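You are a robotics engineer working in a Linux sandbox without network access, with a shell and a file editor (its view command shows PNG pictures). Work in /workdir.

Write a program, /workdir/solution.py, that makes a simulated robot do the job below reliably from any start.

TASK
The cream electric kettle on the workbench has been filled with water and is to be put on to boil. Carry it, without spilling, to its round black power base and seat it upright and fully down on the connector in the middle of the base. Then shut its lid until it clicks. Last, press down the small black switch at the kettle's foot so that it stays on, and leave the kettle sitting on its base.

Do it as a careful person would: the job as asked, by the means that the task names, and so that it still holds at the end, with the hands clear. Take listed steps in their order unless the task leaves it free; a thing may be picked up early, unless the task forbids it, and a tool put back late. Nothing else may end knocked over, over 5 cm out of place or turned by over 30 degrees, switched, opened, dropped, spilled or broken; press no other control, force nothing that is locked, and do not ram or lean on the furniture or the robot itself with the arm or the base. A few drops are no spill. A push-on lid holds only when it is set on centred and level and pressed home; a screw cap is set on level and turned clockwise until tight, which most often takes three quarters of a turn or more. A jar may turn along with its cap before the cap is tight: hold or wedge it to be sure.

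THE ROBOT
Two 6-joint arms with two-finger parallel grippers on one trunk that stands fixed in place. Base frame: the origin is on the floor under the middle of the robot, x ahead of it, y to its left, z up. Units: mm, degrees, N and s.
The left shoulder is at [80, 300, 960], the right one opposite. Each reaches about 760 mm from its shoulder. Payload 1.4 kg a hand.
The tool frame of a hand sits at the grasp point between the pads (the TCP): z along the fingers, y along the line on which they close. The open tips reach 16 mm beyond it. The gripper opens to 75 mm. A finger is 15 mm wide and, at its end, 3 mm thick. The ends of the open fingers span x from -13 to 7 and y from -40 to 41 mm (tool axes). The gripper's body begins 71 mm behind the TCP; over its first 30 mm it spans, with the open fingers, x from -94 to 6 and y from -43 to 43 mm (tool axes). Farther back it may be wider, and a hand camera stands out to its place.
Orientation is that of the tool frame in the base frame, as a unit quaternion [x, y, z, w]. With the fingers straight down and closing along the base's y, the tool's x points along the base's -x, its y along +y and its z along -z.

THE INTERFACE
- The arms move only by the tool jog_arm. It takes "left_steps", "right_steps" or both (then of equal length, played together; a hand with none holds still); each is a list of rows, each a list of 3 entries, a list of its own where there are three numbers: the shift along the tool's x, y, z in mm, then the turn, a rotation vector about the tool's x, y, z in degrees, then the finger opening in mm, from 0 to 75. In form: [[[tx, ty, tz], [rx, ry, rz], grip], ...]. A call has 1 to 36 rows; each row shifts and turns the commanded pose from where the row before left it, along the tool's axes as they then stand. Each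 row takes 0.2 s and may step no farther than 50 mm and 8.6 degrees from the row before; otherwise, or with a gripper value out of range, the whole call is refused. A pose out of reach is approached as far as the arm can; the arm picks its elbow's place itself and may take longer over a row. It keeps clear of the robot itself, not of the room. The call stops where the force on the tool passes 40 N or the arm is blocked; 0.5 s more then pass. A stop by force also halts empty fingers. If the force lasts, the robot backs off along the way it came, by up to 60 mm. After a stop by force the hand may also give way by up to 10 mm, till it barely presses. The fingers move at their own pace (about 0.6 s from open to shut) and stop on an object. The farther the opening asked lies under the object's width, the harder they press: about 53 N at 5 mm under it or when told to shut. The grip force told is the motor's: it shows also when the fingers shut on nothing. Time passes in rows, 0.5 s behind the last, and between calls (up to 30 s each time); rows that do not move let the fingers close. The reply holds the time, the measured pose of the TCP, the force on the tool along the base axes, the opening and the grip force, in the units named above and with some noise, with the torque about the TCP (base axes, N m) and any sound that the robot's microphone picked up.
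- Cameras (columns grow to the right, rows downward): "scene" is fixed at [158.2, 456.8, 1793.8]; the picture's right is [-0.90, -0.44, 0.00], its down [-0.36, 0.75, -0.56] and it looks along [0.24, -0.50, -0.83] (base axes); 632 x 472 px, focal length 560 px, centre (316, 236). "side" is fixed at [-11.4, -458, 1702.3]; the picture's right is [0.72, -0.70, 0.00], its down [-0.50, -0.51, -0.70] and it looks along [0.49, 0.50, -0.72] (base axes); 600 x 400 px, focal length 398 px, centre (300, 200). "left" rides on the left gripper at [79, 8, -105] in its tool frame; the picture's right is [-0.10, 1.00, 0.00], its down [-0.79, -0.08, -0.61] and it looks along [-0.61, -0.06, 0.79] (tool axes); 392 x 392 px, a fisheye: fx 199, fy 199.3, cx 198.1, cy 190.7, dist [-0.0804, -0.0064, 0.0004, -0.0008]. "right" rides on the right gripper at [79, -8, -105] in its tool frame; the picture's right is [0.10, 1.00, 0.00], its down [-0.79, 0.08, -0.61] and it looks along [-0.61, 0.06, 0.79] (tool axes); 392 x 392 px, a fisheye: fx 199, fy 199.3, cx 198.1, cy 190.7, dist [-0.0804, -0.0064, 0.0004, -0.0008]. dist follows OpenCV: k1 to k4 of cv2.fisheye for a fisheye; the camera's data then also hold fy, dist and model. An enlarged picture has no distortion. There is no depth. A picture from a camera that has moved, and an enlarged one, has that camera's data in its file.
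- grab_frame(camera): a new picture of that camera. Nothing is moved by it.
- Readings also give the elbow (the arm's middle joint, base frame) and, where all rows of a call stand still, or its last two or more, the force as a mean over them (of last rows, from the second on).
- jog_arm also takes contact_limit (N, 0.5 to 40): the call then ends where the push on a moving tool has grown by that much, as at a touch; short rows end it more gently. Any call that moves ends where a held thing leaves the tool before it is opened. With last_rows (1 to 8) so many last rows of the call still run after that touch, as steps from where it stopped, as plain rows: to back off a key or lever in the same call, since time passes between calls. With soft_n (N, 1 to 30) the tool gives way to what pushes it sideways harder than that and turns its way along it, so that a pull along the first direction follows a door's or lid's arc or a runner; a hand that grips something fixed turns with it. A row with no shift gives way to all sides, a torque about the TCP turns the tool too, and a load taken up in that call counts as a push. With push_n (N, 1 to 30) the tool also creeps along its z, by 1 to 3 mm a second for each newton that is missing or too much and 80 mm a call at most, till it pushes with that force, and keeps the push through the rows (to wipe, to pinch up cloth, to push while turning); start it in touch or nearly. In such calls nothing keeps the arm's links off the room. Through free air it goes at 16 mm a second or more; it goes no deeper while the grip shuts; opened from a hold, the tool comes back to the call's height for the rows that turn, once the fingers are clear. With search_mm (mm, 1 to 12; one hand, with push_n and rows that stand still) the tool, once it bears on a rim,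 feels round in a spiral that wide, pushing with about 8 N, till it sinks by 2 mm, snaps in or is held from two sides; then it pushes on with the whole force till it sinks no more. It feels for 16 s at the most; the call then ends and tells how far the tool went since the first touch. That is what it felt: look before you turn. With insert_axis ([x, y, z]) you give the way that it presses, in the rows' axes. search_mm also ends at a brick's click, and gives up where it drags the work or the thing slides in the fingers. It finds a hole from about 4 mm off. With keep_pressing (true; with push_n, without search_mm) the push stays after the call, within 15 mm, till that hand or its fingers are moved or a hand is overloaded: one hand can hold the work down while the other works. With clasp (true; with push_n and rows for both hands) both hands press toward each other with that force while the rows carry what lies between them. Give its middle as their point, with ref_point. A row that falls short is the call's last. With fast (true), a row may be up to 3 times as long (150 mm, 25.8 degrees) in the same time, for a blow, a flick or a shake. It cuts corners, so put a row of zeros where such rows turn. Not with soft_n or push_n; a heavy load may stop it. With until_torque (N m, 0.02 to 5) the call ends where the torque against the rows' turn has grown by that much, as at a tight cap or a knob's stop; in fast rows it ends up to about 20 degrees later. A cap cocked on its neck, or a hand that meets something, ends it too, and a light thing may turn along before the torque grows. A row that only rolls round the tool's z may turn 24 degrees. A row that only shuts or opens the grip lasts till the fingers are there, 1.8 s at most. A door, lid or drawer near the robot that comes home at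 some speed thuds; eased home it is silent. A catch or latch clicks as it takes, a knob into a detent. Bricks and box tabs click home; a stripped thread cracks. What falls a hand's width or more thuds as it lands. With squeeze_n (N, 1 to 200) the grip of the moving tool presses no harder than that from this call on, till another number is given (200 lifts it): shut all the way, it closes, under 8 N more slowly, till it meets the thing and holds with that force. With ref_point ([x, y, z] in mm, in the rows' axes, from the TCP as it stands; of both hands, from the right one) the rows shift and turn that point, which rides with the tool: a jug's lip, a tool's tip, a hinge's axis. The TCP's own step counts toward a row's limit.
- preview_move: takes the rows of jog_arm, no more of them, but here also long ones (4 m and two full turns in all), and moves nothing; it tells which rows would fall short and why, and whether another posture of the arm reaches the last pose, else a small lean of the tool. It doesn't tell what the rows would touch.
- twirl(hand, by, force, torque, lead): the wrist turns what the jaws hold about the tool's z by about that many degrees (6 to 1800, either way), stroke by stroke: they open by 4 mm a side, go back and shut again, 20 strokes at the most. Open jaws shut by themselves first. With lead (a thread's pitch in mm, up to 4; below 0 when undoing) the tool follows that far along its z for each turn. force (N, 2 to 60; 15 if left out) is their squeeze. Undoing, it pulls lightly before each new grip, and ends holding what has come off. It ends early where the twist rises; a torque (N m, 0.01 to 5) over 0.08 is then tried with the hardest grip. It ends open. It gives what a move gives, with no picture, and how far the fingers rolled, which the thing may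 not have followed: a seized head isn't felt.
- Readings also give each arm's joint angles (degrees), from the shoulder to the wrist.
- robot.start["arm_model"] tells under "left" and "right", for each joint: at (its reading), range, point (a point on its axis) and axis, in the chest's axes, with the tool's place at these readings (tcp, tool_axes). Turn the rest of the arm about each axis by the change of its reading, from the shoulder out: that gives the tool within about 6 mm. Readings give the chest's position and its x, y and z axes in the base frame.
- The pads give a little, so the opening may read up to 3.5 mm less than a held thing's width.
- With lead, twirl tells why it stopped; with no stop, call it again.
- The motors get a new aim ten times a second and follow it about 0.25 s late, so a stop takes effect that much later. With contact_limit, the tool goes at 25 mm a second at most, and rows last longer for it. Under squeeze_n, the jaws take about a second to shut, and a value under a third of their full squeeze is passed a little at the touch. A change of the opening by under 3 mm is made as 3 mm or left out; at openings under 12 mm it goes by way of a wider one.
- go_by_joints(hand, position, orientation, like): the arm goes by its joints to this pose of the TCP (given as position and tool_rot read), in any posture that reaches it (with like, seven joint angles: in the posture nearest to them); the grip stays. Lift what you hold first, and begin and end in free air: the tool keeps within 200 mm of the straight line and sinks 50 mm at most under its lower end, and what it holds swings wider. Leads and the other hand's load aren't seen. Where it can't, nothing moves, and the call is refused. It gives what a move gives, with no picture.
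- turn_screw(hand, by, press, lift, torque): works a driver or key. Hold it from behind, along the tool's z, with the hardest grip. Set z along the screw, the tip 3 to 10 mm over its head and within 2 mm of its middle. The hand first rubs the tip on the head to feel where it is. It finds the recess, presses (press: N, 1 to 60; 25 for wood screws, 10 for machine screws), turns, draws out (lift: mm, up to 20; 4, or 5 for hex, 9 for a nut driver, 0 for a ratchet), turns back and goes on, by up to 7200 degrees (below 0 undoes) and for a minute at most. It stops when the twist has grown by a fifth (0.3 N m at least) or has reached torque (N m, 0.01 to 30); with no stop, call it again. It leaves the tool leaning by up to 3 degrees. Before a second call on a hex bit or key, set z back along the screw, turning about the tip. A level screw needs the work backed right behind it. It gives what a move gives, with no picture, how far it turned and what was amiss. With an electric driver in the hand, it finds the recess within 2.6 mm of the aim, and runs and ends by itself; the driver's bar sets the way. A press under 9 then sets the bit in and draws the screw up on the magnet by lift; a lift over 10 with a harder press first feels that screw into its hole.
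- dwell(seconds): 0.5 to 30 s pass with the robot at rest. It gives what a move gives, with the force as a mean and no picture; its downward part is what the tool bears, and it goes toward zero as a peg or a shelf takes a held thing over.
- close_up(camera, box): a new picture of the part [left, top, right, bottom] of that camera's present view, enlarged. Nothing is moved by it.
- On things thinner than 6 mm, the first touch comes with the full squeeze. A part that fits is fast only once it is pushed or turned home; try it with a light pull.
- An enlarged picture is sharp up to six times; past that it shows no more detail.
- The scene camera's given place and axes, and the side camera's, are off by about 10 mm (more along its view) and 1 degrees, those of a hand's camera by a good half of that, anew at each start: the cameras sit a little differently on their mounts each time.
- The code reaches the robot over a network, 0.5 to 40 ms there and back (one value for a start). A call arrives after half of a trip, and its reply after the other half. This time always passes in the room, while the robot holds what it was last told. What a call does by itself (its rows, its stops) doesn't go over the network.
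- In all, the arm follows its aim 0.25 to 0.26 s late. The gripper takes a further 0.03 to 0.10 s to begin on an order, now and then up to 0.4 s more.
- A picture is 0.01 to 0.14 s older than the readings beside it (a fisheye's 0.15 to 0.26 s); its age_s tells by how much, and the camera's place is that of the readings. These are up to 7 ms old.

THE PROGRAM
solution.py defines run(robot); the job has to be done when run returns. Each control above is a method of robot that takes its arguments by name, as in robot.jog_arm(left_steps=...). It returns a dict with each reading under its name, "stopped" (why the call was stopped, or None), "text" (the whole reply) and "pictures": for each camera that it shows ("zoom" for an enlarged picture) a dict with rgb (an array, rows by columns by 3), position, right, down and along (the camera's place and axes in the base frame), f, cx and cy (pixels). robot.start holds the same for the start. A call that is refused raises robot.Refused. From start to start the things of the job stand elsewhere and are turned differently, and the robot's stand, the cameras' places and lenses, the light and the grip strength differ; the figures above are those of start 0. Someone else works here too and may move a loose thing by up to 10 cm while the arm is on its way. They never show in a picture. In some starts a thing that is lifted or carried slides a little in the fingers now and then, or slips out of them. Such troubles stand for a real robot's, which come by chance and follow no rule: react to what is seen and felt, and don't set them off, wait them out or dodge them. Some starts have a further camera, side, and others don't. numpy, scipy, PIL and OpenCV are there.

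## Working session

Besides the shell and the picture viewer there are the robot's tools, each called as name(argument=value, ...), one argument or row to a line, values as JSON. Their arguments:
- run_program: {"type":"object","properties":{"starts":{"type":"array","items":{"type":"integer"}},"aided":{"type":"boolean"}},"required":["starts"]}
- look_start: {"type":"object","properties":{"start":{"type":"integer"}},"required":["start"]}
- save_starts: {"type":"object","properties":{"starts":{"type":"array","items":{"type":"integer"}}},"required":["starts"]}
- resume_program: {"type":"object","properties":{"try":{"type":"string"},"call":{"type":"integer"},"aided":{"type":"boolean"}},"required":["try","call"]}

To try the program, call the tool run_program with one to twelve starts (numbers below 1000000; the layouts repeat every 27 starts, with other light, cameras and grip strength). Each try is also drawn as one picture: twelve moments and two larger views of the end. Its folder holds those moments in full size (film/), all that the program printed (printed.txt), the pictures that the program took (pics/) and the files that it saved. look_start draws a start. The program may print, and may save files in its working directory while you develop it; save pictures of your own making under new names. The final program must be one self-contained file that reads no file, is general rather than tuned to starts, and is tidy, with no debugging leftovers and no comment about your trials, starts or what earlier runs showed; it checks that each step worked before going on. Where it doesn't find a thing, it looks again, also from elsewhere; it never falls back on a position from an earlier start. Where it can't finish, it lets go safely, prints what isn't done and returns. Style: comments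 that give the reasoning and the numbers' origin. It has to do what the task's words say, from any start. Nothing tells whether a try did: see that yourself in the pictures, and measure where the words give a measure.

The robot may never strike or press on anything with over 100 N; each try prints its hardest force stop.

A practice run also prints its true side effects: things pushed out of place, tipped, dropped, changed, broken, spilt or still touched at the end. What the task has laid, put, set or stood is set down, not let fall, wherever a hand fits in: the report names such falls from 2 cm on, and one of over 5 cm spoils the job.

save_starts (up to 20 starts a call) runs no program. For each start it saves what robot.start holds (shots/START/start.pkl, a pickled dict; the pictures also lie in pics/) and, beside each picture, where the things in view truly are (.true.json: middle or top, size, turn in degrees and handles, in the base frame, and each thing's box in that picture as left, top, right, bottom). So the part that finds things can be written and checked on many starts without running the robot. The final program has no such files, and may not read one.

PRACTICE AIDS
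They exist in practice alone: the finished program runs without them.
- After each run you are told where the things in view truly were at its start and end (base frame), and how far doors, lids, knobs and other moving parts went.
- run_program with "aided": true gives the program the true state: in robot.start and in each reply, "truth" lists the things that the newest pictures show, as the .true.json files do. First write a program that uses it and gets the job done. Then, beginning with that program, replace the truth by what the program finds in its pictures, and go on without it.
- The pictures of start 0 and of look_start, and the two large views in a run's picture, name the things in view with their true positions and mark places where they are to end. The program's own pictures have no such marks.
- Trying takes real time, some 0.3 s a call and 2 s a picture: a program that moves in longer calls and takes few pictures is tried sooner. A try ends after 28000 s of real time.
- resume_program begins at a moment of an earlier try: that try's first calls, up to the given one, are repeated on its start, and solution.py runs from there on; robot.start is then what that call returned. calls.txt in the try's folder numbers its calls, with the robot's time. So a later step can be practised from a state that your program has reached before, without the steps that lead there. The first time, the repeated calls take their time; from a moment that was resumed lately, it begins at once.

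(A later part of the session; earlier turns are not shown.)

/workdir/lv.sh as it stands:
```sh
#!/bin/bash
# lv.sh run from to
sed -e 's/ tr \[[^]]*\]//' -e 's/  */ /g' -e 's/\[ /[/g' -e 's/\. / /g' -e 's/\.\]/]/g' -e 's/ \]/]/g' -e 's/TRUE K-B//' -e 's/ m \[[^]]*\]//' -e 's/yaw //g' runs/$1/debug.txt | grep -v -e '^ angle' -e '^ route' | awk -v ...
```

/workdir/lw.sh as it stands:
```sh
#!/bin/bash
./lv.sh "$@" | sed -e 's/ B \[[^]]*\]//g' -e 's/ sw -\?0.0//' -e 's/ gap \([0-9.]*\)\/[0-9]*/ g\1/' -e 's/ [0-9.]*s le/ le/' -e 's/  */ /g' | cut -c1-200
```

```bash
cd /workdir && cat src/a_head.py src/c_motion.py
```

```text
from collections import namedtuple
from contextlib import suppress
from itertools import product

import cv2
import numpy as np
from scipy.interpolate import CubicSpline
from scipy.spatial.transform import Rotation

UP = np.array([0.0, 0.0, 1.0])


class Setback(Exception):
    """A step did not work; the job looks again and may try anew."""


# ---------------------------------------------------------------- poses (4 x 4, mm)

def unit(vectors):
    return vectors / (np.linalg.norm(vectors, axis=-1, keepdims=True) + 1e-12)


def turn(rotvec_deg):
    return Rotation.from_rotvec(np.asarray(rotvec_deg, float), degrees=True).as_matrix()


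def turn_of(rot):
    return Rotation.from_matrix(rot).as_rotvec(degrees=True)


def pose(position, rot=np.eye(3)):
    out = np.eye(4)
    out[:3, :3], out[:3, 3] = rot, position
    return out


def inverse(frame):
    return pose(-frame[:3, :3].T @ frame[:3, 3], frame[:3, :3].T)


def apply(frame, points):
    return np.asarray(points, float) @ frame[:3, :3].T + frame[:3, 3]


def shifted(frame, by):
    return pose(frame[:3, 3] + by, frame[:3, :3])


def backed(frame, mm):
    """A tool pose drawn back along its fingers."""
    return shifted(frame, -mm * frame[:3, 2])


def blend(a, b, share):
    return pose(a[:3, 3] + share * (b[:3, 3] - a[:3, 3]),
                a[:3, :3] @ turn(share * turn_of(a[:3, :3].T @ b[:3, :3])))


def apart(a, b):
    """Distance and angle between two poses."""
    return np.linalg.norm(a[:3, 3] - b[:3, 3]), np.linalg.norm(turn_of(a[:3, :3].T @ b[:3, :3]))


def upright(position, yaw):
    return pose(position, turn([0, 0, yaw]))


def yaw_of(frame):
    return np.degrees(np.arctan2(frame[1, 0], frame[0, 0]))


def tilt_of(frame):
    return np.degrees(np.arccos(min(1.0, frame[2, 2])))


def wrapped(angle):
    return (angle + 180.0) % 360.0 - 180.0


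def tool_pose(position, heading, pitch):
    """Fingers along a compass heading, pitched down, closing sideways, camera underneath."""
    return pose(position, turn([0, 0, heading]) @ turn([0, 90.0 + pitch, 0]))


# ---------------------------------------------------------------- the arms
# The joints are springs with friction. So each joint is aimed beyond its goal: by what the load
# will bend it, and by what it was last found to trail in that direction.

JOINTS = [0, 1, 3, 4, 5, 6]                  # the model's third joint is a dummy
STIFFNESS = np.array([80, 80, 80, 10, 10, 10.0])        # N m / rad, from sag against read force
FRICTION = np.array([0.25, 0.8, 0.7, 0.5, 0.35, 0.35])  # degrees by which a joint trails its aim
MOST_LEAD = np.array([1.2, 4, 3, 6, 3, 5.0])            # more than this means it leans on something
ELBOW_UP = np.array([0, 30, 90, 0, 90, 0.0])
# The elbow is straight at 14 degrees. Under 45, friction reads as a force near the 40 N stop,
# so these angles count as little room: (angles, room).
ELBOW_ROOM = (20, 45, 175), (0, 3, 133)
NO_LOAD = np.zeros(3)
FULL_SQUEEZE = 200                           # the value that lifts the limit


class Arm:
    """Poses are true ones, as far as known: readings put right by what the hand's camera saw."""

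    def __init__(self, robot, side):
        self.robot, self.side = robot, side
        self.sign = 1 if side == "left" else -1
        model = robot.start["arm_model"][side]
        chest = np.array(robot.start["chest position"])
        self.zero = np.array(model["at"])[JOINTS]
        self.limits = np.array(model["range"])[JOINTS].T
        self.limits[0, 2] = ELBOW_ROOM[0][0]
        self.points = np.array(model["point"])[JOINTS] + chest
        self.axes = unit(np.array(model["axis"])[JOINTS])
        self.rest = pose(np.array(model["tcp"]) + chest,
                         Rotation.from_matrix(np.array(model["tool_axes"]).T).as_matrix())
        self.shift, self.twist = np.zeros(3), np.eye(3)
        self.unseen = 1.0                        # 0 to 1: how much the hand has done since it was seen
        self.read(robot.start)
        self.command, self.goal = self.reading, self.q
        self.mount = inverse(self.reading) @ View(robot.start["pictures"][side], HAND_DOUBT).frame
        self.grip, self.heard = 75.0, ""
        self.unload()

    def unload(self):
        self.force, self.force_at = NO_LOAD, np.zeros(3)
        self.lead = np.zeros(6)
        self.breakaway = np.array([-FRICTION, FRICTION])

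    def read(self, reply):
        self.reading = pose(reply[self.side + "_position"],
                            Rotation.from_quat(reply[self.side + "_tool_rot"]).as_matrix())
        self.gap = reply[self.side + "_finger_gap"]
        self.q = self.solve(self.tool, np.array(reply[self.side + "_joint angles"])[JOINTS])[0]

    def true(self, reading):
        return pose(reading[:3, 3] + self.shift, reading[:3, :3] @ self.twist)

    @property
    def tool(self):
        return self.true(self.reading)

    def seen_at(self, tool):
        self.shift, self.twist = tool[:3, 3] - self.reading[:3, 3], self.reading[:3, :3].T @ tool[:3, :3]
        self.unseen = 0.0

    def chain(self, q):
        """The tool's pose as it would read, joint points and joint axes at joint angles q."""
        rots = turn(self.axes * (q - self.zero)[:, None])
        rot, shift = np.eye(3), np.zeros(3)
        points, axes = np.empty((6, 3)), np.empty((6, 3))
        for i in range(6):
            points[i], axes[i] = rot @ self.points[i] + shift, rot @ self.axes[i]
            rot = rot @ rots[i]
            shift = points[i] - rot @ self.points[i]
        return pose(shift, rot) @ self.rest, points, axes

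    def solve(self, goal, q):
        """Joint angles for a tool pose, and whether they reach it."""
        q = np.array(q, float)
        for _ in range(25):
            reading, points, axes = self.chain(q)
            tool = self.true(reading)
            miss = np.r_[goal[:3, 3] - tool[:3, 3],
                         200 * np.radians(turn_of(goal[:3, :3] @ tool[:3, :3].T))]
            if np.linalg.norm(miss) < 0.05:
                break
            jac = np.vstack([np.cross(axes, reading[:3, 3] - points).T, 200 * axes.T])
            step = np.degrees(np.linalg.solve(jac.T @ jac + 30 * np.eye(6), jac.T @ miss))
            q = np.clip(q + step * min(1.0, 25 / (np.abs(step).max() + 1e-9)), *self.limits)
        return q, np.linalg.norm(miss) < 1.0

    def yielding(self, q, force, at):
        """Degrees by which each joint's aim must lead for the tool to exert a force at a point."""
        reading, points, axes = self.chain(q)
        lever = (apply(self.true(reading), at) - self.shift - points) / 1000
        return np.degrees(np.sum(axes * np.cross(lever, force), 1) / STIFFNESS)

    def room(self, goal, force=NO_LOAD, at=np.zeros(3)):
        """Degrees left to the nearest joint limit at a pose, below zero if out of reach."""
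        q, reached = self.solve(goal, ELBOW_UP)
        if not reached:
            return -1.0
        both = np.array([q, q + self.yielding(q, force, at)])
        return min(np.minimum(both - self.limits[0], self.limits[1] - both).min(), np.interp(q[2], *ELBOW_ROOM))

    def balls(self, q=None, gap=None):
        """Balls (x, y, z, radius) that roughly fill the arm and its hand."""
        reading, joints, _ = self.chain(self.q if q is None else q)
        links = np.concatenate([np.linspace(a, b, 7) for a, b in zip(joints[1:4], joints[2:5])])
        hand = hand_balls(self.gap if gap is None else gap)
        return np.r_[np.c_[links + self.shift, np.full(len(links), 42)],
                     np.c_[apply(self.true(reading), hand[:, :3]), hand[:, 3]]]

    def send(self, commands, still=1, **options):
        rows = []
        for goal in commands:
            mm, degrees = apart(self.command, goal)
            start, parts = self.command, int(max(mm / 45, degrees / 8)) + 1
            for part in range(1, parts + 1):
                to = blend(start, goal, part / parts)
                step = inverse(self.command) @ to
                rows.append([step[:3, 3].tolist(), turn_of(step[:3, :3]).tolist(), self.grip])
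                self.command = to
        rows += [[[0, 0, 0], [0, 0, 0], self.grip]] * still
        for first in range(0, len(rows), 36):
            reply = self.robot.jog_arm(**{self.side + "_steps": rows[first:first + 36]}, **options)
            self.read(reply)
            self.heard += reply["text"]
            DEBUG(self, reply)
            if reply["stopped"] or "out of reach" in reply["text"]:
                if -self.force @ reply[self.side + "_contact_force"] < self.force @ self.force / 2:
                    self.unload()                # it no longer bears what it did
                self.halt()
                if commands or reply["stopped"]:
                    raise Setback(f"the {self.side} arm {reply['stopped'] or 'fell short of its goal'}")

    def restate(self, command):
        """Names the commanded pose outright: rows only add to it, so a call that ends early loses track of it."""
        self.command = command
        with suppress(self.robot.Refused):
            self.read(self.robot.go_by_joints(
                hand=self.side, position=command[:3, 3].tolist(), like=np.insert(self.q, 2, 0).tolist(),
                orientation=Rotation.from_matrix(command[:3, :3]).as_quat().tolist()))

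    def halt(self):
        """Stays where it has got to."""
        self.goal, self.lead = self.q, np.zeros(6)
        self.restate(self.chain(self.q + self.yielding(self.q, self.force, self.force_at))[0])

    def track(self, path, force=None, free=True):
        """Leads the joints through a list of angles, a row each, while the force ramps to a new one.

        Only in free air does a joint's trailing tell of its friction.
        """
        force = self.force if force is None else np.asarray(force, float)
        commands, last, way = [], self.q, np.zeros(6)
        for i, q in enumerate(path):
            if free:
                moving = np.abs(q - last) > 0.08
                way = np.where(moving, np.sign(q - last), way)
                last = np.where(moving, q, last)
                self.lead = np.select([way > 0, way < 0], self.breakaway[::-1], self.lead)
            now = self.force + (force - self.force) * (i + 1) / len(path)
            aim = np.clip(q + self.yielding(q, now, self.force_at) + self.lead,
                          self.limits[0] + 0.5, self.limits[1] - 0.5)
            commands.append(self.chain(aim)[0])
        self.unseen = max(self.unseen, min(1.0, self.unseen + 0.25 + np.abs(path[-1] - self.q).max() / 40))
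        self.force, self.goal = force, path[-1]
        DEBUG_TRACK(self, way, aim, path[-1])
        self.send(commands)
        if free:
            trail = np.clip(aim - self.q - self.yielding(self.q, force, self.force_at), -MOST_LEAD, MOST_LEAD)
            low, high = self.breakaway
            self.breakaway = np.array([
                np.select([way < 0, way > 0], [trail, np.clip(low, trail - 3 * FRICTION, trail - FRICTION)], low),
                np.select([way > 0, way < 0], [trail, np.clip(high, trail + FRICTION, trail + 3 * FRICTION)], high)])

    def follow(self, poses, **options):
        path, q = [], self.q
        for goal in poses:
            q = self.solve(goal, q)[0]
            mm, degrees = apart(self.true(self.chain(q)[0]), goal)
            if mm > 8 or degrees > 4:
                raise Setback(f"the {self.side} arm cannot reach {goal[:3, 3].round()}")
            path.append(q)
        self.track(path, **options)

    def line(self, goal, mm=25.0, degrees=6.0, rows=1, **options):
        """Straight to a pose, by so many mm and degrees a row, easing in and out."""
        far, angle = apart(self.tool, goal)
        rows = max(rows, int(1.3 * max(far / mm, angle / degrees)) + 1)
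        self.follow([blend(self.tool, goal, share) for share in eased(rows)], **options)

    def settle(self, goal, mm=1.5, degrees=1.0, tries=3):
        for _ in range(tries):
            far, angle = apart(self.tool, goal)
            if far < mm and angle < degrees:
                break
            self.line(goal, mm=10, degrees=2.5)

    def relax(self):
        """Takes the force off little by little, so that nothing springs or falls."""
        self.lead = np.zeros(6)
        self.track([self.goal] * (2 + int(np.linalg.norm(self.force) / 1.5)), force=NO_LOAD, free=False)
        self.unload()

    def set_grip(self, opening, squeeze=FULL_SQUEEZE):
        self.grip = float(opening)
        self.send([], still=3, squeeze_n=squeeze)


def eased(rows):
    share = np.arange(1, rows + 1) / rows
    return share - 0.6 * np.sin(2 * np.pi * share) / (2 * np.pi)
```

```bash
cd /workdir && cat src/f_job.py
```

```text
# ---------------------------------------------------------------- the job

STEPS = "seating the kettle on its base", "shutting the lid", "switching the kettle on"
ATTEMPTS = 10
LOOSE_SQUEEZE = 10       # N: steadies the handle, yet the kettle's weight turns it between the pads


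def stretches(start, end):
    """A carry is cut into short stretches with a look after each, so that a slip is soon seen."""
    mm, degrees = apart(start, end)
    return int(max(mm / 60, degrees / 12)) + 1


class Job:
    def __init__(self, robot):
        self.arms = Arm(robot, "left"), Arm(robot, "right")
        self.watch = Watch(robot, self.arms)
        self.kettle, self.base = self.watch.kettle, self.watch.base
        self.plan = None                         # made once the things have been found
        self.held = None                         # the kettle's pose in the tool frame while it is held
        self.taken_at = None                     # the tool pose at which it was gripped
        self.at_handle = None                    # the arm that has a finger in the handle
        self.latched = self.pressed = False
        self.steps_done = 0

    def travel(self, arm, goal):
        arm.track(self.plan.route(arm, goal))

    def stand_back(self, place):
        for arm in self.arms:
            if self.plan:
                self.travel(arm, survey_pose(arm, place))
                arm.restate(arm.command)
            else:
                if arm.tool[2, 3] < 1000:        # the hands begin just over the bench
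                    arm.line(shifted(arm.tool, [-20, 0, 110]))
                arm.line(survey_pose(arm, place))
                self.watch.find_mount(arm)

    def survey(self):
        """Takes the hands clear and sees how things stand, if need be from several places."""
        for place in range(3):
            self.stand_back(place)
            with suppress(Setback):
                if not self.plan:
                    self.watch.survey()
                    self.plan = Planner(self.arms, self.watch)
                else:
                    self.take_stock()
                return
        raise Setback("the kettle and its base cannot be made out")

    def look_at_both(self, arm=None, may_hide=None):
        self.watch.keep_up([self.kettle.doubted(10, 4), self.base.doubted([4, 4, 0.5])], arm, may_hide)

    def seated(self, within=PLAY + 2):
        """Is it down in the well? There it looks 3 mm lower than it is; on the rim it is higher and leans."""
        x, y, z = self.base.local(self.kettle.frame[:3, 3])
        return np.hypot(x, y) < within and SEAT - 9 < z < SEAT + 1.5 and tilt_of(self.kettle.frame) < 2

    def take_stock(self, arm=None):
        """Looks, and counts the steps that are done."""
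        self.steps_done = 0
        self.look_at_both(arm)
        _, lid, switch = self.kettle.measures
        self.steps_done = [self.seated(), self.latched and lid < 15, self.pressed and switch > SWITCH_ON / 2,
                           False].index(False)

    def work(self):
        for _ in range(4):
            if self.steps_done == 0:
                self.move_kettle()
        if self.steps_done == 1:
            self.shut_lid()
        if self.steps_done == 2:
            self.switch_on()

    # ------------------------------------------------------------ onto the base

    def kettle_stayed(self, arm):
        before = self.kettle.world(BAR)
        self.watch.keep_up([self.kettle.doubted([4, 4, 1], [0.3, 0.3, 3])], arm)
        return np.linalg.norm(self.kettle.world(BAR) - before) < 15

    def reach_handle(self, arm, grasp):
        """Brings the open fingers round the handle in stages; gives False if the kettle was moved."""
        arm.grip = LOOP_GAP
        for back, up, aside in ((150, 70, 30), (CLEAR_OF_BAR + 15, 10, 0), (CLEAR_OF_BAR, 0, 0)):
            goal = shifted(backed(self.kettle.place(shifted(grasp, [aside, 0, 0])), back), up * UP)
            if back == CLEAR_OF_BAR or self.plan.free_at(arm, goal):
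                self.travel(arm, goal)
                if not self.kettle_stayed(arm):
                    return False
        arm.settle(backed(self.kettle.place(grasp), CLEAR_OF_BAR - 10), 4, 1.5)
        self.at_handle = arm
        arm.line(backed(self.kettle.place(grasp), 10), mm=10)
        for _ in range(4):
            if not self.kettle_stayed(arm):
                self.let_go()
                return False
            mm, degrees = apart(arm.tool, self.kettle.place(grasp))
            if mm < 5 and degrees < 3 and abs((inverse(arm.tool) @ self.kettle.place(grasp))[2, 3]) < 2:
                return True
            arm.settle(self.kettle.place(grasp), tries=2)
        if mm > 10:
            raise Setback("the fingers did not get round the handle")
        return True

    def gripping(self, arm):
        return self.held is not None and arm.gap > 1.3 * HANDLE_RADIUS

    def look_in_hand(self, arm, base_needed=False):
        """Finds how the kettle hangs in the fingers now, and the base, unless arm and kettle hide that."""
        if arm.gap > 2.4 * HANDLE_RADIUS:        # the fingers have lost their hold: let them close again
            arm.set_grip(0)
        if not self.gripping(arm):
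            self.kettle.frame = self.level(0)
            raise Setback("the kettle has slipped out of the fingers")
        self.kettle.frame = arm.tool @ self.held
        self.look_at_both(may_hide=None if base_needed else self.base)
        self.held = inverse(arm.tool) @ self.kettle.frame
        arm.force_at = apply(self.held, MIDDLE)

    def over_base(self):
        return np.linalg.norm(self.base.local(self.kettle.frame[:3, 3])[:2]) < DISH[0] + WALL[1].max() + 8

    def level(self, height):
        """The kettle upright over its present place, so high above the bench."""
        return upright([*self.kettle.frame[:2, 3], self.base.frame[2, 3] + height], yaw_of(self.kettle.frame))

    def bring(self, arm, frame, mm):
        """Moves the held kettle to a pose, gently: a jolt would slop water and throw the lid shut."""
        arm.line(frame @ inverse(self.held), mm=mm, degrees=2, rows=2)

    def take_weight(self, arm):
        if not arm.force.any():
            arm.unload()
            arm.force_at = apply(self.held, MIDDLE)
            arm.breakaway = arm.breakaway * [1, 1.5, 1.4, 1.5, 1.5, 1]       # friction grows with the load
            arm.follow([arm.tool] * 10, force=WEIGHT, free=False)

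    def lowest(self):
        """The height of the kettle's lowest point above the bench."""
        return self.base.local(self.kettle.world(on_wall(np.arange(0, 360, 30), 0)))[:, 2].min()

    def carry_toward(self, arm, end):
        """One stretch of the way. Gives whether it was the last."""
        start = self.level(CARRY_HEIGHT)
        if self.lowest() < DISH[1] or tilt_of(self.kettle.frame) > 5:
            self.bring(arm, start, mm=6)
            return False
        end = upright([*end[:2, 3], start[2, 3]], yaw_of(end))
        (mm, degrees), left = apart(start, end), stretches(start, end)
        rows = int(max(mm / 12, degrees / 1.8) / left) + 3
        arm.follow([carried(start, end, share / left) @ inverse(self.held) for share in eased(rows)])
        return left == 1

    def put_down(self, arm, frame):
        for _ in range(2):                       # friction may hold the arm up the first time
            if (arm.tool @ self.held)[2, 3] > frame[2, 3] - 1:
                self.bring(arm, shifted(frame, -5 * UP), mm=4)
        arm.relax()
        self.kettle.frame = frame

    def let_go(self):
        arm = self.at_handle
        arm.set_grip(LOOP_GAP)
        self.held = None
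        arm.line(backed(arm.tool, CLEAR_OF_BAR), mm=10)
        self.at_handle = None

    def hover(self, arm, aim, yaw):
        """Brings the held kettle over a point of the base, just above the rim. Gives False if it slips."""
        for step in range(6):
            self.look_in_hand(arm, base_needed=True)
            x, y, z = self.base.local(self.kettle.frame[:3, 3]) - aim
            if np.hypot(x, y) > 15 or tilt_of(self.kettle.frame) > 5:
                return False
            if np.hypot(x, y) < 1.8 + 0.4 * step and z < 16 and tilt_of(self.kettle.frame) < 1.5:
                break
            arm.settle(upright(self.base.world(aim + 11 * UP), yaw) @ inverse(self.held), 1.5, 0.6, tries=2)
        return True

    def seat(self, arm, yaw):
        """Lowers the kettle into the base, anew if it lands off centre. Gives whether it is seen to be down."""
        aim = SEAT * UP
        for within in (3.0, 4.0, PLAY):
            if not arm.force.any():
                aim = aim - 0.7 * self.base.local(self.kettle.frame[:3, 3]) * [1, 1, 0]
                self.take_weight(arm)
                self.bring(arm, self.level(SEAT + 11), mm=4)
            if not self.hover(arm, aim, yaw):
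                return False
            self.put_down(arm, upright(self.base.world(aim), yaw))
            self.look_in_hand(arm, base_needed=True)
            if self.seated(within):
                return True
        return False

    def carry(self, arm, grasp, end, to_base):
        """Carries the gripped kettle to the base, or else round on the spot, and sets it down."""
        for _ in range(25):
            self.look_in_hand(arm)
            slid = inverse(self.held @ grasp)
            mm, degrees = apart(slid, np.eye(4))
            if (slid[2, 3] < -9 or mm > 25 or degrees > 12) and not self.over_base():
                raise Setback("the kettle has slid in the fingers")
            if to_base:
                ease, end = self.plan.best_seat(arm, inverse(self.held) if degrees > 12 else grasp)
                if ease <= 0:
                    raise Setback("the base is no longer in this hand's reach")
            self.take_weight(arm)
            if self.carry_toward(arm, end):
                if not to_base:
                    self.look_in_hand(arm)
                    return self.put_down(arm, self.level(0))
                if self.seat(arm, yaw_of(end)):
                    return
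        raise Setback("the kettle does not come down on its base")

    def move_kettle(self):
        leg = self.plan.first_leg()
        arm = leg.arm
        self.travel(self.plan.other(arm), self.plan.lookout(self.plan.other(arm), leg))
        if self.reach_handle(arm, self.plan.levelled(leg.grasp)):
            arm.lead = np.zeros(6)
            arm.follow([arm.tool], free=False)
            self.held, self.taken_at = inverse(arm.tool) @ self.kettle.frame, arm.tool
            arm.set_grip(0)
            self.carry(*leg)
            self.let_go()
            self.take_stock()

    def take_off_base(self, arm):
        """Carries the kettle clear of the base just as it hangs, back the way it came."""
        for _ in range(10):
            self.look_in_hand(arm)
            if not self.over_base() or self.seated():
                return
            self.take_weight(arm)
            goal = arm.tool
            if self.lowest() > DISH[1]:
                there = (self.taken_at @ self.held)[:3, 3]
                back = shifted(self.taken_at, self.plan.beside_base(there) - there)
                goal = blend(goal, back, 1 / stretches(goal, back))
            goal[2, 3] = arm.tool[2, 3] + DISH[1] + 7 - self.lowest()
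            arm.line(goal, mm=8, degrees=2, rows=3)

    def stand_down(self, arm):
        """Lowers the kettle and leads it upright: let go on its edge, it would roll off like a coin."""
        if arm.force.any():
            arm.line(shifted(arm.tool, (SEAT * self.seated() - self.lowest() - 3) * UP), mm=4, rows=2)
            arm.relax()
        for _ in range(3):
            self.look_in_hand(arm)
            if tilt_of(self.kettle.frame) < 2:
                return
            arm.set_grip(0, LOOSE_SQUEEZE)
            arm.line(pose((self.level(0) @ inverse(self.held))[:3, 3], arm.tool[:3, :3]), mm=3, free=False)
            self.held = inverse(arm.tool) @ self.level(0)

    def free_hands(self):
        """After a setback: sets down what is held, eases off any push and draws out of the handle."""
        arm = self.at_handle
        for step in self.take_off_base, self.stand_down:
            with suppress(Setback):
                if self.gripping(arm):
                    step(arm)
        for each in self.arms:
            if each.force.any():                 # a hand that lost its load has sprung up: it stays there
                each.unload()
                each.halt()
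        if arm:
            self.let_go()

    # ------------------------------------------------------------ lid and switch

    def check_kettle(self, arm):
        before = self.kettle.frame
        self.look_at_both(arm)
        if apart(before, self.kettle.frame)[0] > 15:
            raise Setback("the kettle is no longer where it was put")

    def press(self, arm, goal, most):
        """Bears down at a pose ever harder. Gives whether it clicked, or was home already and bore the most."""
        arm.lead, arm.force_at = np.zeros(6), FINGERTIP
        for newtons in range(most % 2 + 2, most + 1, 2):
            if "click" in arm.heard:
                break
            arm.follow([goal] * 3, force=-newtons * UP, free=False)
            x, y, z = apply(arm.tool, FINGERTIP) - apply(goal, FINGERTIP)
            if np.hypot(x, y) > 14 or z < -14:   # it slides off, or nothing bears it
                break
        arm.relax()
        return "click" in arm.heard or newtons == most

    def clear_for(self, arm):
        other = self.plan.other(arm)
        if gap_between(other.balls(), self.kettle.balls()) < 200:
            self.travel(other, survey_pose(other))
        arm.grip, arm.heard = 0.0, ""

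    def shut_lid(self):
        """Leads the lid down by its top, then presses near its front edge till the catch takes."""
        arm, press = self.plan.presser(ON_LID)
        spot, angle = apply(press, FINGERTIP), self.kettle.measures[OF_LID]

        def on_lid(angle):
            return self.kettle.place(shifted(press, apply(hinged(HINGE, angle), spot) - spot))

        self.clear_for(arm)
        outward = self.kettle.frame[:3, :3] @ hinged(HINGE, angle)[:3, 2]
        self.travel(arm, shifted(on_lid(angle), 50 * outward))
        self.check_kettle(arm)
        if angle > 16:
            arm.line(shifted(on_lid(angle), 12 * outward), mm=10)
            arm.follow([on_lid(each) for each in np.linspace(angle + 8, 16, 3 + int(angle / 4))])
            self.kettle.measures[OF_LID] = LID_AJAR
            self.check_kettle(arm)
        arm.settle(on_lid(12), 4, 2, tries=2)
        self.latched = self.press(arm, on_lid(2), 35)
        arm.line(shifted(backed(on_lid(0), 40), 45 * UP), mm=12)
        self.take_stock()

    def switch_on(self):
        arm, press = self.plan.presser(ON_SWITCH)
        self.clear_for(arm)
        self.travel(arm, shifted(backed(self.kettle.place(press), 50), 25 * UP))
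        for over in (18, 8):
            self.check_kettle(arm)
            arm.settle(shifted(self.kettle.place(press), over * UP), 2, 2)
        if self.press(arm, self.kettle.place(press), 31):        # more would tip the kettle
            self.kettle.measures[OF_SWITCH] = SWITCH_ON
        self.pressed = True
        arm.line(shifted(backed(arm.tool, 30), 25 * UP), mm=12)


def run(robot):
    DEBUG_START(robot)
    job = Job(robot)
    DEBUG_FAULT(job)
    for attempt in range(ATTEMPTS + 1):
        try:
            job.free_hands()
            job.survey()
            if job.steps_done == len(STEPS):
                print("The kettle sits on its base, shut and switched on.")
                return
            if attempt < ATTEMPTS:
                job.work()
        except (Setback, robot.Refused) as trouble:
            print(f"Setback: {trouble}")
    print("Not done:", ", ".join(STEPS[job.steps_done:]))
```

```bash
cd /workdir && ./lw.sh 026_start26 | tail -25 | cut -c1-260; cat runs/026_start26/printed.txt | tail; tail -30 runs/026_start26/calls.txt | cut -c1-250
```

```text
81 150.0 r p [418 -84 964] e [-2.5 0.7 -5] [-0.5 0.8 -0.2] W 0 F 0.9 g0.0 | [0.6 2.6 16.4] -175 ax [-0.3 0] lid -0.0 sw 14.0 stops so far: 1, the hardest at 40 N
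82 L23 le:.56/.54 ri:.59/.57 sc:.55/.57 si:.57/.56 K-B [1.5 1.5 13.3] -175 ax [-0.2 -0.1] r [-4 5 4] [-0.2 -1.2 1.2] | [0.6 2.6 16.4] -175 ax [-0.3 0] lid -0.0 sw 14.0
83 153.4 r p [460 -91 929] e [1.7 0.9 -1.1] [0.1 0.2 0.1] W 0 F -0.1 g0.0 | [0.6 2.6 16.4] -175 ax [-0.3 0] lid -0.0 sw 14.0 stops so far: 1, the hardest at 40 N
84 154.3 r p [459 -91 927] e [-0.1 0.8 -2.7] [0 0.1 0.2] W 0 F -0.1 g0.0 | [0.6 2.6 16.4] -175 ax [-0.3 0] lid -0.0 sw 14.0 stops so far: 1, the hardest at 40 N
85 155.3 r p [457 -92 929] e [-1.7 -0.8 -1.2] [-0.2 0.3 -0.1] W 0 F -1.4 g0.0 | [0.6 2.6 16.4] -175 ax [-0.3 0] lid -0.0 sw 14.0 stops so far: 1, the hardest at 40 N
86 L24 le:.56/.55 ri:.58/.45 sc:.55/.53 si:.57/.54 K-B [1.6 1.8 13.7] -175 ax [-0.2 -0.1] r [-4 5 4] [-0.2 -1.1 1.4] | [0.6 2.6 16.4] -175 ax [-0.3 0] lid -0.0 sw 14.0
87 157.5 r p [461 -90 922] e [2.5 1.3 1.5] [0.2 -0.6 -0] W 0 F 2.5 g0.0 | [0.6 2.6 16.4] -175 ax [-0.3 0] lid -0.0 sw 14.0 stops so far: 1, the hardest at 40 N
88 158.4 r p [458 -92 920] e [-1 -0.6 -0.8] [-0.1 0.2 0.1] W 0 F -0.1 g0.0 | [0.6 2.6 16.4] -175 ax [-0.3 0] lid -0.0 sw 14.0 stops so far: 1, the hardest at 40 N
89 159.8 r p [452 -94 906] e [-6.6 -2.7 -6.3] [-0.9 1.8 0.4] W -3 F 2.6 g0.0 | [0.6 2.6 16.4] -175 ax [-0.3 0] lid -0.0 sw 14.0 stops so far: 1, the hardest at 40 N
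90 161.1 r p [452 -94 906] e [-6.6 -2.7 -6.6] [-0.8 1.8 0.5] W -5 F 4.8 g0.0 | [0.6 2.6 16.4] -175 ax [-0.3 0] lid -0.0 sw 14.0 stops so far: 1, the hardest at 40 N
91 162.4 r p [452 -94 905] e [-6.9 -2.3 -7.1] [-0.9 2.1 0.5] W -7 F 5.7 g0.0 | [0.6 2.6 16.4] -175 ax [-0.3 0] lid -0.0 sw 14.0 stops so far: 1, the hardest at 40 N
92 163.7 r p [452 -95 905] e [-6.5 -3.2 -7.6] [-1 2.2 0.4] W -9 F 7.4 g0.0 | [0.6 2.6 16.4] -175 ax [-0.3 0] lid -0.0 sw 14.0 stops so far: 1, the hardest at 40 N
93 165.1 r p [451 -94 904] e [-7.4 -2.5 -8.1] [-1.1 2.2 0.5] W -11 F 8.7 g0.0 | [0.6 2.6 16.4] -175 ax [-0.3 0] lid -0.0 sw 14.0 stops so far: 1, the hardest at 40 N
94 166.4 r p [451 -94 904] e [-8.1 -2.5 -8.9] [-1.2 2.3 0.6] W -13 F 12.4 g0.0 | [0.6 2.6 16.4] -175 ax [-0.3 0] lid -0.0 sw 14.0 stops so far: 1, the hardest at 40 N
95 167.7 r p [450 -95 903] e [-8.6 -3.4 -9.4] [-1.3 2.5 0.5] W -15 F 14.6 g0.0 | [0.6 2.6 16.4] -175 ax [-0.3 0] lid -0.0 sw 14.0 stops so far: 1, the hardest at 40 N
96 169.0 r p [450 -95 903] e [-8.8 -3.8 -9.8] [-1.3 2.5 0.5] W -17 F 15.1 g0.0 | [0.6 2.6 16.4] -175 ax [-0.3 0] lid -0.0 sw 14.0 stops so far: 1, the hardest at 40 N
97 170.3 r p [450 -96 902] e [-8.6 -4.4 -10.4] [-1.4 2.6 0.5] W -19 F 17.1 g0.0 | [0.6 2.6 16.4] -175 ax [-0.3 0] lid -0.0 sw 14.0 stops so far: 1, the hardest at 40 N
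98 171.7 r p [449 -96 901] e [-9.7 -4.7 -11.5] [-1.7 2.9 0.6] W -21 F 19.3 g0.0 | [0.6 2.6 16.4] -175 ax [-0.3 0] lid -0.0 sw 14.0 stops so far: 1, the hardest at 40 N
99 173.0 r p [448 -97 898] e [-11.1 -5.2 -14.3] [-1.9 3.4 0.7] W -23 F 21.4 g0.0 | [0.6 2.6 16.4] -175 ax [-0.3 0] lid -0.0 sw 14.0 stops so far: 1, the hardest at 40 N
100 177.1 r p [456 -93 909] e [-2.7 -1.3 -3.5] [-0.6 0.6 0.1] W 0 F -1.0 g0.0 | [0.6 2.6 16.4] -175 ax [-0.3 0] lid -0.0 sw 14.0 stops so far: 1, the hardest at 40 N
101 179.1 r p [434 -87 955] e [0.8 1.5 1.7] [0.2 0 0.2] W 0 F -2.0 g0.0 | [0.6 2.6 16.4] -175 ax [-0.3 0] lid -0.0 sw 14.0 stops so far: 1, the hardest at 40 N
102 180.5 l p [326 281 1182] e [-3.9 0.9 1.8] [0.2 -0.5 0.1] W 0 F -1.5 g52.1 | [0.6 2.6 16.4] -175 ax [-0.3 0] lid -0.0 sw 14.0 stops so far: 1, the hardest at 40 N
103 186.6 r p [328 -280 1180] e [-1.8 0 -0.4] [-0.3 -0.4 -0.3] W 0 F 2.4 g0.0 | [0.6 2.6 16.4] -175 ax [-0.3 0] lid -0.0 sw 14.0 stops so far: 1, the hardest at 40 N
104 L25 le:.58/.59 ri:.65/.61 sc:.55/.57 si:.58/.59 K-B [1.5 1.5 13.1] -175 ax [-0.2 -0.1] r [-3 3 5] [0.6 -1 1] | [0.6 2.6 16.4] -175 ax [-0.3 0] lid -0.0 sw 14.0
105 The kettle sits on its base, shut and switched on.
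Setback: the right arm stopped in row 4 (right hand): the force on the tool passed its limit at 40 N (the readings are from after the stop); the commanded pose is now the measured one
The kettle sits on its base, shut and switched on.
152 153.4 s jog_arm
153 154.3 s jog_arm
154 155.3 s jog_arm
155 155.3 s grab_frame
156 155.3 s grab_frame
157 155.3 s close_up
158 155.3 s close_up
159 157.5 s jog_arm
160 158.4 s jog_arm
161 159.8 s jog_arm
162 161.1 s jog_arm
163 162.4 s jog_arm
164 163.7 s jog_arm
165 165.1 s jog_arm
166 166.4 s jog_arm
167 167.7 s jog_arm
168 169.0 s jog_arm
169 170.3 s jog_arm
170 171.7 s jog_arm
171 173.0 s jog_arm
172 177.1 s jog_arm
173 179.1 s jog_arm
174 180.5 s jog_arm
175 181.2 s go_by_joints
176 186.6 s jog_arm
177 187.3 s go_by_joints
178 187.3 s grab_frame
179 187.3 s grab_frame
180 187.4 s close_up
181 187.4 s close_up
```

```bash
cd /workdir && cat src/b_shapes.py src/d_eyes.py
```

```text
# ---------------------------------------------------------------- shapes
# Measured on enlarged pictures. The kettle's frame lies under its axis, x toward the handle.

WALL = np.array([[0, 12, 35, 100, 160, 195], [76.8, 78.5, 78, 70.6, 63.8, 59.5]])     # height, radius
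BAND = 17.2                                      # top of the black band round the foot
RIM = np.array([59.5, 195.6])
HANDLE = np.array([[66, 179.5], [99.5, 181], [116, 173], [121.5, 159], [124.3, 114.5], [126.3, 70.3],
                   [119, 53], [100.3, 44], [80, 40]])        # centre line: x, z
HANDLE_RADIUS = 11.0
GAUGE = np.array([-112, -92, 44, 145.5])         # water gauge: bearings, then heights
HINGE, LID_OPEN, LID_AJAR = np.array([61, 0, 198.5]), 82.0, 3.0     # ajar: resting on its catch
LID = np.array([-2, 54.4, -42.5, 198, 3.9])            # centre x, radius, straight front x, height, edge
KNOB = np.array([-15, 0, 217.0])
SWITCH_BEARING, SWITCH_PIVOT, SWITCH_ON = -60.0, np.array([72.6, 0, 22]), 14.0
PADDLE = np.array([102, 124, 10.6, 23, 2.4])       # from, to, half width, height, edge
DISH = np.array([89.5, 22.4])                     # the base's radius and height
SEAT, PLAY = 16.5, 5.0                            # its well: the floor's height, the room round the kettle
FINGER = np.array([[17, 5, -10, -25, -40], [1.7, 4.5, 7, 13, 19], [-2, -14, -24, -33.3, -44]])  # z, thickness, far x
DARK, PLAIN = True, False                         # is the inner side of an edge surely the darker?
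OF_BODY, OF_LID, OF_SWITCH, OF_HANDLE = range(4)  # the parts of an outline; the gauge counts as handle


def spaced(corners, step):
    """Evenly spaced points along a smooth-enough line of corners, with the line's direction."""
    corners = np.asarray(corners, float)
    run = np.r_[0, np.cumsum(np.linalg.norm(np.diff(corners, axis=0), axis=1))]
    count = max(1, round(run[-1] / step))
    at = (np.arange(count) + 0.5) * run[-1] / count
    ahead, behind = (np.stack([np.interp(at + d, run, c) for c in corners.T], 1) for d in (1, -1))
    return (ahead + behind) / 2, unit(ahead - behind)


def around(bearings, radius, z):
    bearings, radius, z = np.broadcast_arrays(np.radians(bearings), radius, z)
    return np.stack([radius * np.cos(bearings), radius * np.sin(bearings), z], -1)


def on_wall(bearings, z):
    return around(bearings, np.interp(z, *WALL), z)


def hinged(pivot, angle):
    return pose(pivot) @ pose([0, 0, 0], turn([0, angle, 0])) @ pose(-pivot)


def edge(line, eye, outward, dark, radius=0.0):
    """The outline that a line or tube shows to an eye: points, normals across the view, kind."""
    points, along = line
    across = np.cross(along, points - eye)
    far = np.linalg.norm(across, axis=1, keepdims=True)
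    toward = np.cross(along, across / far)
    if outward is not None:
        across = across * np.sign(np.sum(across * outward, 1, keepdims=True) + 1e-9)
    lean = np.minimum(radius / far, 0.9)
    normals = across / far * np.sqrt(1 - lean ** 2) + toward * lean
    return points + radius * normals, normals, np.full(len(points), dark)


def plate(corners, eye, radius, step):
    line = spaced(corners, step)
    return edge(line, eye, line[0] - line[0].mean(0), DARK, radius)


def flanks(profile, heights, eye, dark):
    """Left and right outline of a turned body."""
    radius = np.interp(heights, *profile)
    slope = (np.interp(heights + 2, *profile) - np.interp(heights - 2, *profile)) / 4
    spread = np.arccos(np.clip((radius + slope * (eye[2] - heights)) / np.hypot(*eye[:2]), -1, 1))
    bearings = np.degrees(np.arctan2(eye[1], eye[0]) + np.array([spread, -spread]))
    return (around(bearings, radius, heights).reshape(-1, 3),
            unit(around(bearings, 1, -slope).reshape(-1, 3)), np.full(2 * len(heights), dark))


def behind_body(profile, points, eye, margin):
    steps = np.geomspace(4, 400, 30)[:, None, None]
    ray = points + steps * unit(eye - points)
    z = ray[..., 2]
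    return ((z > -margin) & (z < profile[0][-1] + margin) & (steps[..., 0] < np.linalg.norm(eye - points, axis=1))
            & (np.hypot(ray[..., 0], ray[..., 1]) < np.interp(z, *profile) + margin)).any(0)


def behind_balls(centres, radii, points, eye):
    depth = unit(points - eye) @ (centres - eye).T
    miss = np.sum((centres - eye) ** 2, 1) - depth ** 2
    return ((miss < radii ** 2) & (depth > radii)
            & (depth < np.linalg.norm(points - eye, axis=1)[:, None])).any(1)


class Thing:
    """Something of known shape. Its measures are its size (%) and the angles of moving parts."""

    twists = (0,)

    def __init__(self, frame, measures=(100.0, LID_OPEN, 0.0)):
        self.frame, self.measures = frame, np.array(measures, float)
        self.doubt = np.zeros(9)

    def at(self, frame):
        return type(self)(frame, self.measures)

    def doubted(self, mm=0.0, degrees=0.0, measures=0.0):
        """Sets how far place, turn (base axes) and measures may be off, for the next fit."""
        self.doubt = np.concatenate([np.broadcast_to(part, 3) for part in (mm, degrees, measures)])
        return self

    def local(self, points):
        return apply(inverse(self.frame), points) * 100 / self.measures[0]

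    def world(self, points):
        return apply(self.frame, np.asarray(points) * self.measures[0] / 100)

    def place(self, local_pose):
        return pose(self.world(local_pose[:3, 3]), self.frame[:3, :3] @ local_pose[:3, :3])

    def hides(self, points, eye, margin):
        return np.zeros(len(points), bool)


class Pot(Thing):
    """What the kettle shows alike from every side."""

    def parts(self, eye):
        facing = np.degrees(np.arctan2(eye[1], eye[0])) + np.linspace(-1, 1, 61) * np.degrees(
            np.arccos(min(0.9, WALL[1, 0] / np.hypot(*eye[:2]))))
        band, foot = spaced(on_wall(facing, BAND), 7), spaced(on_wall(facing, 0), 14)
        rim = spaced(around(np.linspace(-135, 135, 55), *RIM), 12)
        return [(outline, OF_BODY, None) for outline in (
            flanks(WALL, np.linspace(22, 180, 17), eye, PLAIN), edge(band, eye, UP, DARK),
            edge(foot, eye, -UP, DARK), edge(rim, eye, rim[0] * [1, 1, 0], eye[2] > RIM[1]))]

    def hides(self, points, eye, margin):
        return behind_body(WALL, points, eye, margin)


class Kettle(Pot):
    twists = (0, -7, 7)                           # fits begin at several yaws: the gauge's stripes mislead

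    def lid(self):
        return hinged(HINGE, self.measures[1])

    def switch(self):
        return upright([0, 0, 0], SWITCH_BEARING) @ hinged(SWITCH_PIVOT, self.measures[2])

    def handle(self):
        knots = np.r_[0, np.cumsum(np.linalg.norm(np.diff(HANDLE, axis=0), axis=1))]
        x, z = CubicSpline(knots, HANDLE, bc_type="natural")(np.linspace(0, knots[-1], 60)).T
        return spaced(np.c_[x, 0 * x, z], 8)

    def parts(self, eye):
        """Outlines, each with the part it belongs to and that part's hinge, if it has one."""
        tube, along = self.handle()
        gauge = spaced(on_wall(GAUGE[[0, 0, 0, 1, 1, 1, 0]], np.interp([0, 1, 2, 2, 1, 0, 0], [0, 2], GAUGE[2:])), 12)
        fixed = [edge((tube, way * along), eye, None, DARK, HANDLE_RADIUS) for way in (1, -1)]
        if unit(eye - gauge[0].mean(0)) @ around(GAUGE[:2].mean(), 1, 0) > 0.3:
            fixed.append(edge(gauge, eye, gauge[0] - gauge[0].mean(0), DARK))
        lid = around(np.linspace(15, 345, 67), LID[1], LID[3]) + [LID[0], 0, 0]
        lid[:, 0] = np.maximum(lid[:, 0], LID[2])
        near, far, half, z, _ = PADDLE
        paddle = np.array([[near, half, z], [far, half, z], [far, -half, z], [near, -half, z]])
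        return super().parts(eye) + [(outline, OF_HANDLE, None) for outline in fixed] + [
            (plate(apply(self.lid(), lid), eye, LID[4], 10), OF_LID, pose(HINGE)),
            (plate(apply(self.switch(), paddle), eye, PADDLE[4], 5), OF_SWITCH, self.switch() @ pose(SWITCH_PIVOT))]

    def balls(self):
        """Balls (x, y, z, radius) that roughly fill it."""
        heights = np.linspace(20, 150, 5)
        slim = np.r_[self.handle()[0][::2], around(np.arange(0, 360, 30), RIM[0] - 8, RIM[1] - 8),
                     apply(self.lid(), np.r_[around(np.arange(0, 360, 30), 46, LID[3]), [KNOB]]),
                     apply(self.switch(), [[90, 0, 20], [115, 0, 20]]), [[-68, 0, 188]]]
        return np.r_[np.c_[self.world(np.outer(heights, UP)), np.interp(heights, *WALL)],
                     np.c_[self.world(slim), np.full(len(slim), 12)]]

    def hides(self, points, eye, margin):
        start, end = apply(inverse(self.lid()), points), apply(inverse(self.lid()), eye)
        way = unit(end - start)
        run = (LID[3] - start[:, 2]) / (way[:, 2] + 1e-9)
        x, y, _ = (start + run[:, None] * way).T
        by_lid = (run > 0) & (np.abs(start[:, 2] - LID[3]) > LID[4] + 0.1) & (np.hypot(x, y) < LID[1] + 6)
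        return (by_lid | super().hides(points, eye, margin)
                | behind_balls(self.handle()[0], HANDLE_RADIUS + margin, points, eye))


class Base(Thing):
    def profile(self):
        return np.array([[0, DISH[1]], [DISH[0], DISH[0]]])

    def parts(self, eye):
        toward = np.degrees(np.arctan2(eye[1], eye[0]))
        spread = np.degrees(np.arccos(min(0.9, DISH[0] / np.hypot(*eye[:2]))))
        near = toward + np.linspace(-spread, spread, 61)
        back = spaced(around(toward + np.linspace(spread, 360 - spread, 61), *DISH), 7)
        return [(outline, OF_BODY, None) for outline in (
            edge(back, eye, back[0] * [1, 1, 0], DARK), flanks(self.profile(), np.linspace(4, 19, 4), eye, DARK),
            edge(spaced(around(near, *DISH), 12), eye, UP, PLAIN),
            edge(spaced(around(near, DISH[0], 0), 10), eye, -UP, DARK))]

    def balls(self):
        return np.c_[self.world(around(np.arange(0, 360, 20), DISH[0] - 10, 11)), np.full(18, 12)]

    def hides(self, points, eye, margin):
        return behind_body(self.profile(), points, eye, margin)


class Fingers(Thing):
    """The wide open fingers in the tool frame, as their own camera sees them."""

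    def parts(self, eye):
        z, thickness, far = FINGER
        outlines = []
        for side in (-1, 1):
            outer, inner = np.c_[7 + 0 * z, side * (37.5 + thickness), z], np.c_[far, side * 37.5 + 0 * z, z]
            line = spaced(np.r_[outer[::-1], inner], 3)
            outlines.append((edge(line, eye, line[0] - [0, side * 40, -30], DARK), OF_BODY, None))
        return outlines


def hand_balls(gap):
    """Balls (x, y, z, radius) that roughly fill a gripper, in its tool frame."""
    balls = np.array([[1, 2, 8, 9], [-3, 3, -8, 12], [-8, 6, -27, 17], [-15, 10, -50, 25], [-35, 0, -80, 40.0]])
    balls[:, 1] += gap / 2
    return np.r_[balls, balls * [1, -1, 1, 1], [[-35, 0, -85, 45], [-44, 0, -130, 38], [80, 0, -110, 22]]]


# ---------------------------------------------------------------- keeping track of the things

KNOWN_DOUBT = (2.5, 0.2)                     # of a camera that hasn't moved since it was fitted
BENCH_GUESS = 860.0                          # the robot's stand varies by 1 cm; the fit finds the rest


class Watch:
    """Takes pictures and keeps the places of the kettle, its base and the hands up to date."""

    def __init__(self, robot, arms):
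        self.robot, self.arms = robot, arms
        self.fixed = {name: View(picture, FIXED_DOUBT)
                      for name, picture in robot.start["pictures"].items() if name in ("scene", "side")}
        self.kettle, self.base = Kettle(pose(BENCH_GUESS * UP)), Base(pose(BENCH_GUESS * UP))
        self.surveyed = False

    def screened(self, view, own=None):
        """Tells a view what the arms hide from it."""
        balls = np.concatenate([arm.balls() + [0, 0, 0, 3 if arm is own else 12] for arm in self.arms])
        view.screens = apply(inverse(view.frame), balls[:, :3]), balls[:, 3]
        return view

    def hand_view(self, arm):
        picture = self.robot.grab_frame(camera=arm.side)["pictures"][arm.side]
        doubt = np.add(KNOWN_DOUBT, arm.unseen * np.subtract(HAND_DOUBT, KNOWN_DOUBT))
        return self.screened(View(picture, doubt, frame=arm.tool @ arm.mount), arm)

    def fixed_views(self, things=()):
        """Whole pictures of the fixed cameras or, of those that see them, enlarged ones of things."""
        views = {}
        for name, whole in self.fixed.items():
            if things:
                points = np.concatenate([whole.outline(thing).points for thing in things])
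                if len(points) < 20:
                    continue
                at = whole.pixels(points)[0]
                margin = 45 * whole.picture["f"] / np.linalg.norm(points[0] - whole.frame[:3, 3])
                box = np.clip([at.min(0) - margin, at.max(0) + margin], 0, whole.tones.shape[1::-1])
                picture = self.robot.close_up(camera=name, box=box.astype(int).ravel().tolist())["pictures"]["zoom"]
            else:
                picture = self.robot.grab_frame(camera=name)["pictures"][name]
            doubt = KNOWN_DOUBT if self.surveyed else FIXED_DOUBT
            views[name] = self.screened(View(picture, doubt, frame=whole.frame))
        return views

    def find_mount(self, arm):
        """How a hand's camera sits on its mount shows in where it sees the open fingers."""
        view = self.hand_view(arm).doubted(5.0, 0.6)
        view.screens = NO_SCREENS
        fingers, support = lock(view, Fingers(arm.tool))
        DEBUG_MOUNT(arm, view, fingers, support)
        if support > SURE:
            arm.mount = inverse(fingers.frame) @ view.frame

    def whole_views(self):
        return [*map(self.hand_view, self.arms), *self.fixed_views().values()]

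    def look(self, things):
        """Fits things near where they are expected, and the hands by them. Gives those not seen."""
        views = {arm: self.hand_view(arm) for arm in self.arms} | self.fixed_views(things)
        DEBUG_BEFORE(self, views, things)
        pairs = fit(list(views.values()), things, [self.kettle, self.base])
        for camera, view in views.items():
            used = any((view, thing) in pairs for thing in things)
            if camera in self.arms and used:
                camera.seen_at(view.frame @ inverse(camera.mount))
            elif camera in self.arms and pairs:  # others see what this one should: seek wider next time
                camera.unseen = min(2.0, camera.unseen + 0.5)
            elif used and not self.surveyed:
                self.fixed[camera].frame = view.frame
        showing = [view for view, thing in pairs if thing is self.kettle]
        if self.support(showing, OF_HANDLE) > SURE - 0.04:
            self.find_angle(showing, OF_LID, [0, LID_AJAR, *np.arange(LID_OPEN, 5, -12)])
            self.find_angle(showing, OF_SWITCH, np.add.outer([0, SWITCH_ON], [-2, 0, 2]).ravel())
        else:                                    # the round body fits however wrongly it is turned
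            pairs = [(view, thing) for view, thing in pairs if thing is not self.kettle]
        DEBUG_LOOK(self, views, things, pairs)
        return [thing for thing in things if not any(thing is seen for _, seen in pairs)]

    def support(self, views, part):
        """How well the pictures bear out a part of the kettle; a few points alone count for little."""
        found, points = np.transpose([view.support(self.kettle, [self.base], part) for view in views] + [(0, 5)])
        return np.average(found, weights=points)

    def find_angle(self, views, part, angles):
        """Sets the kettle's lid or switch to the angle that suits the pictures best, if any does."""
        def support(angle):
            self.kettle.measures[part] = angle
            return self.support(views, part)
        before = self.kettle.measures[part]
        DEBUG_ANGLE(part, [(angle, round(float(support(angle)), 2)) for angle in angles])
        self.kettle.measures[part] = max((0.2, before), *((support(angle), angle) for angle in angles))[1]

    def find_again(self, thing):
        """Seeks a thing that isn't where it was expected. Gives whether it was found."""
        before, views = (thing.frame, thing.measures.copy()), self.whole_views()
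        if thing is self.kettle:
            thing.measures[OF_LID] = LID_AJAR    # a jolt throws it shut, and this outline suits either way
            guesses, doubt = self.on_bench(views, thing) + leanings(views, thing), (15, 6)
        else:
            guesses, doubt = self.on_bench(views, thing), ([25, 25, 0.5],)
            if abs(thing.local(self.kettle.frame[:3, 3])[2] - SEAT) < 7:         # the kettle may sit on it
                guesses.append(pose([*self.kettle.frame[:2, 3], thing.frame[2, 3]]))
        for thing.frame in guesses:
            if not self.look([thing.doubted(*doubt)]):
                return True
        thing.frame, thing.measures = before
        return False

    def keep_up(self, things, arm=None, may_hide=None):
        """Finds things where they are expected, else wherever they have got to.

        With an arm given, it takes pains that this hand's camera sees them too.
        """
        for thing in self.look(things):
            if not self.find_again(thing) and thing is not may_hide:
                raise Setback(f"the {type(thing).__name__.lower()} was lost from view")
        for _ in range(2):
            if arm and arm.unseen:
                self.look(things)

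    def on_bench(self, views, thing):
        return search(views, thing.at(pose(self.base.frame[2, 3] * UP)), [self.kettle] * (thing is self.base))

    def survey(self):
        """Finds both things, their size, the bench's height and where the cameras really are."""
        views = self.whole_views()
        for thing in self.kettle, self.base:
            found = self.on_bench(views, thing)
            if not found:
                raise Setback(f"the {type(thing).__name__.lower()} is nowhere to be seen")
            thing.frame = found[0]
        if self.look([self.kettle.doubted([20, 20, 8], [0, 0, 8], [1.5, 3, 0]), self.base.doubted([20, 20, 8])]):
            raise Setback("the kettle or its base was not seen again")
        self.base.measures[OF_BODY] = self.kettle.measures[OF_BODY]      # they are made for each other
        self.surveyed = True
```

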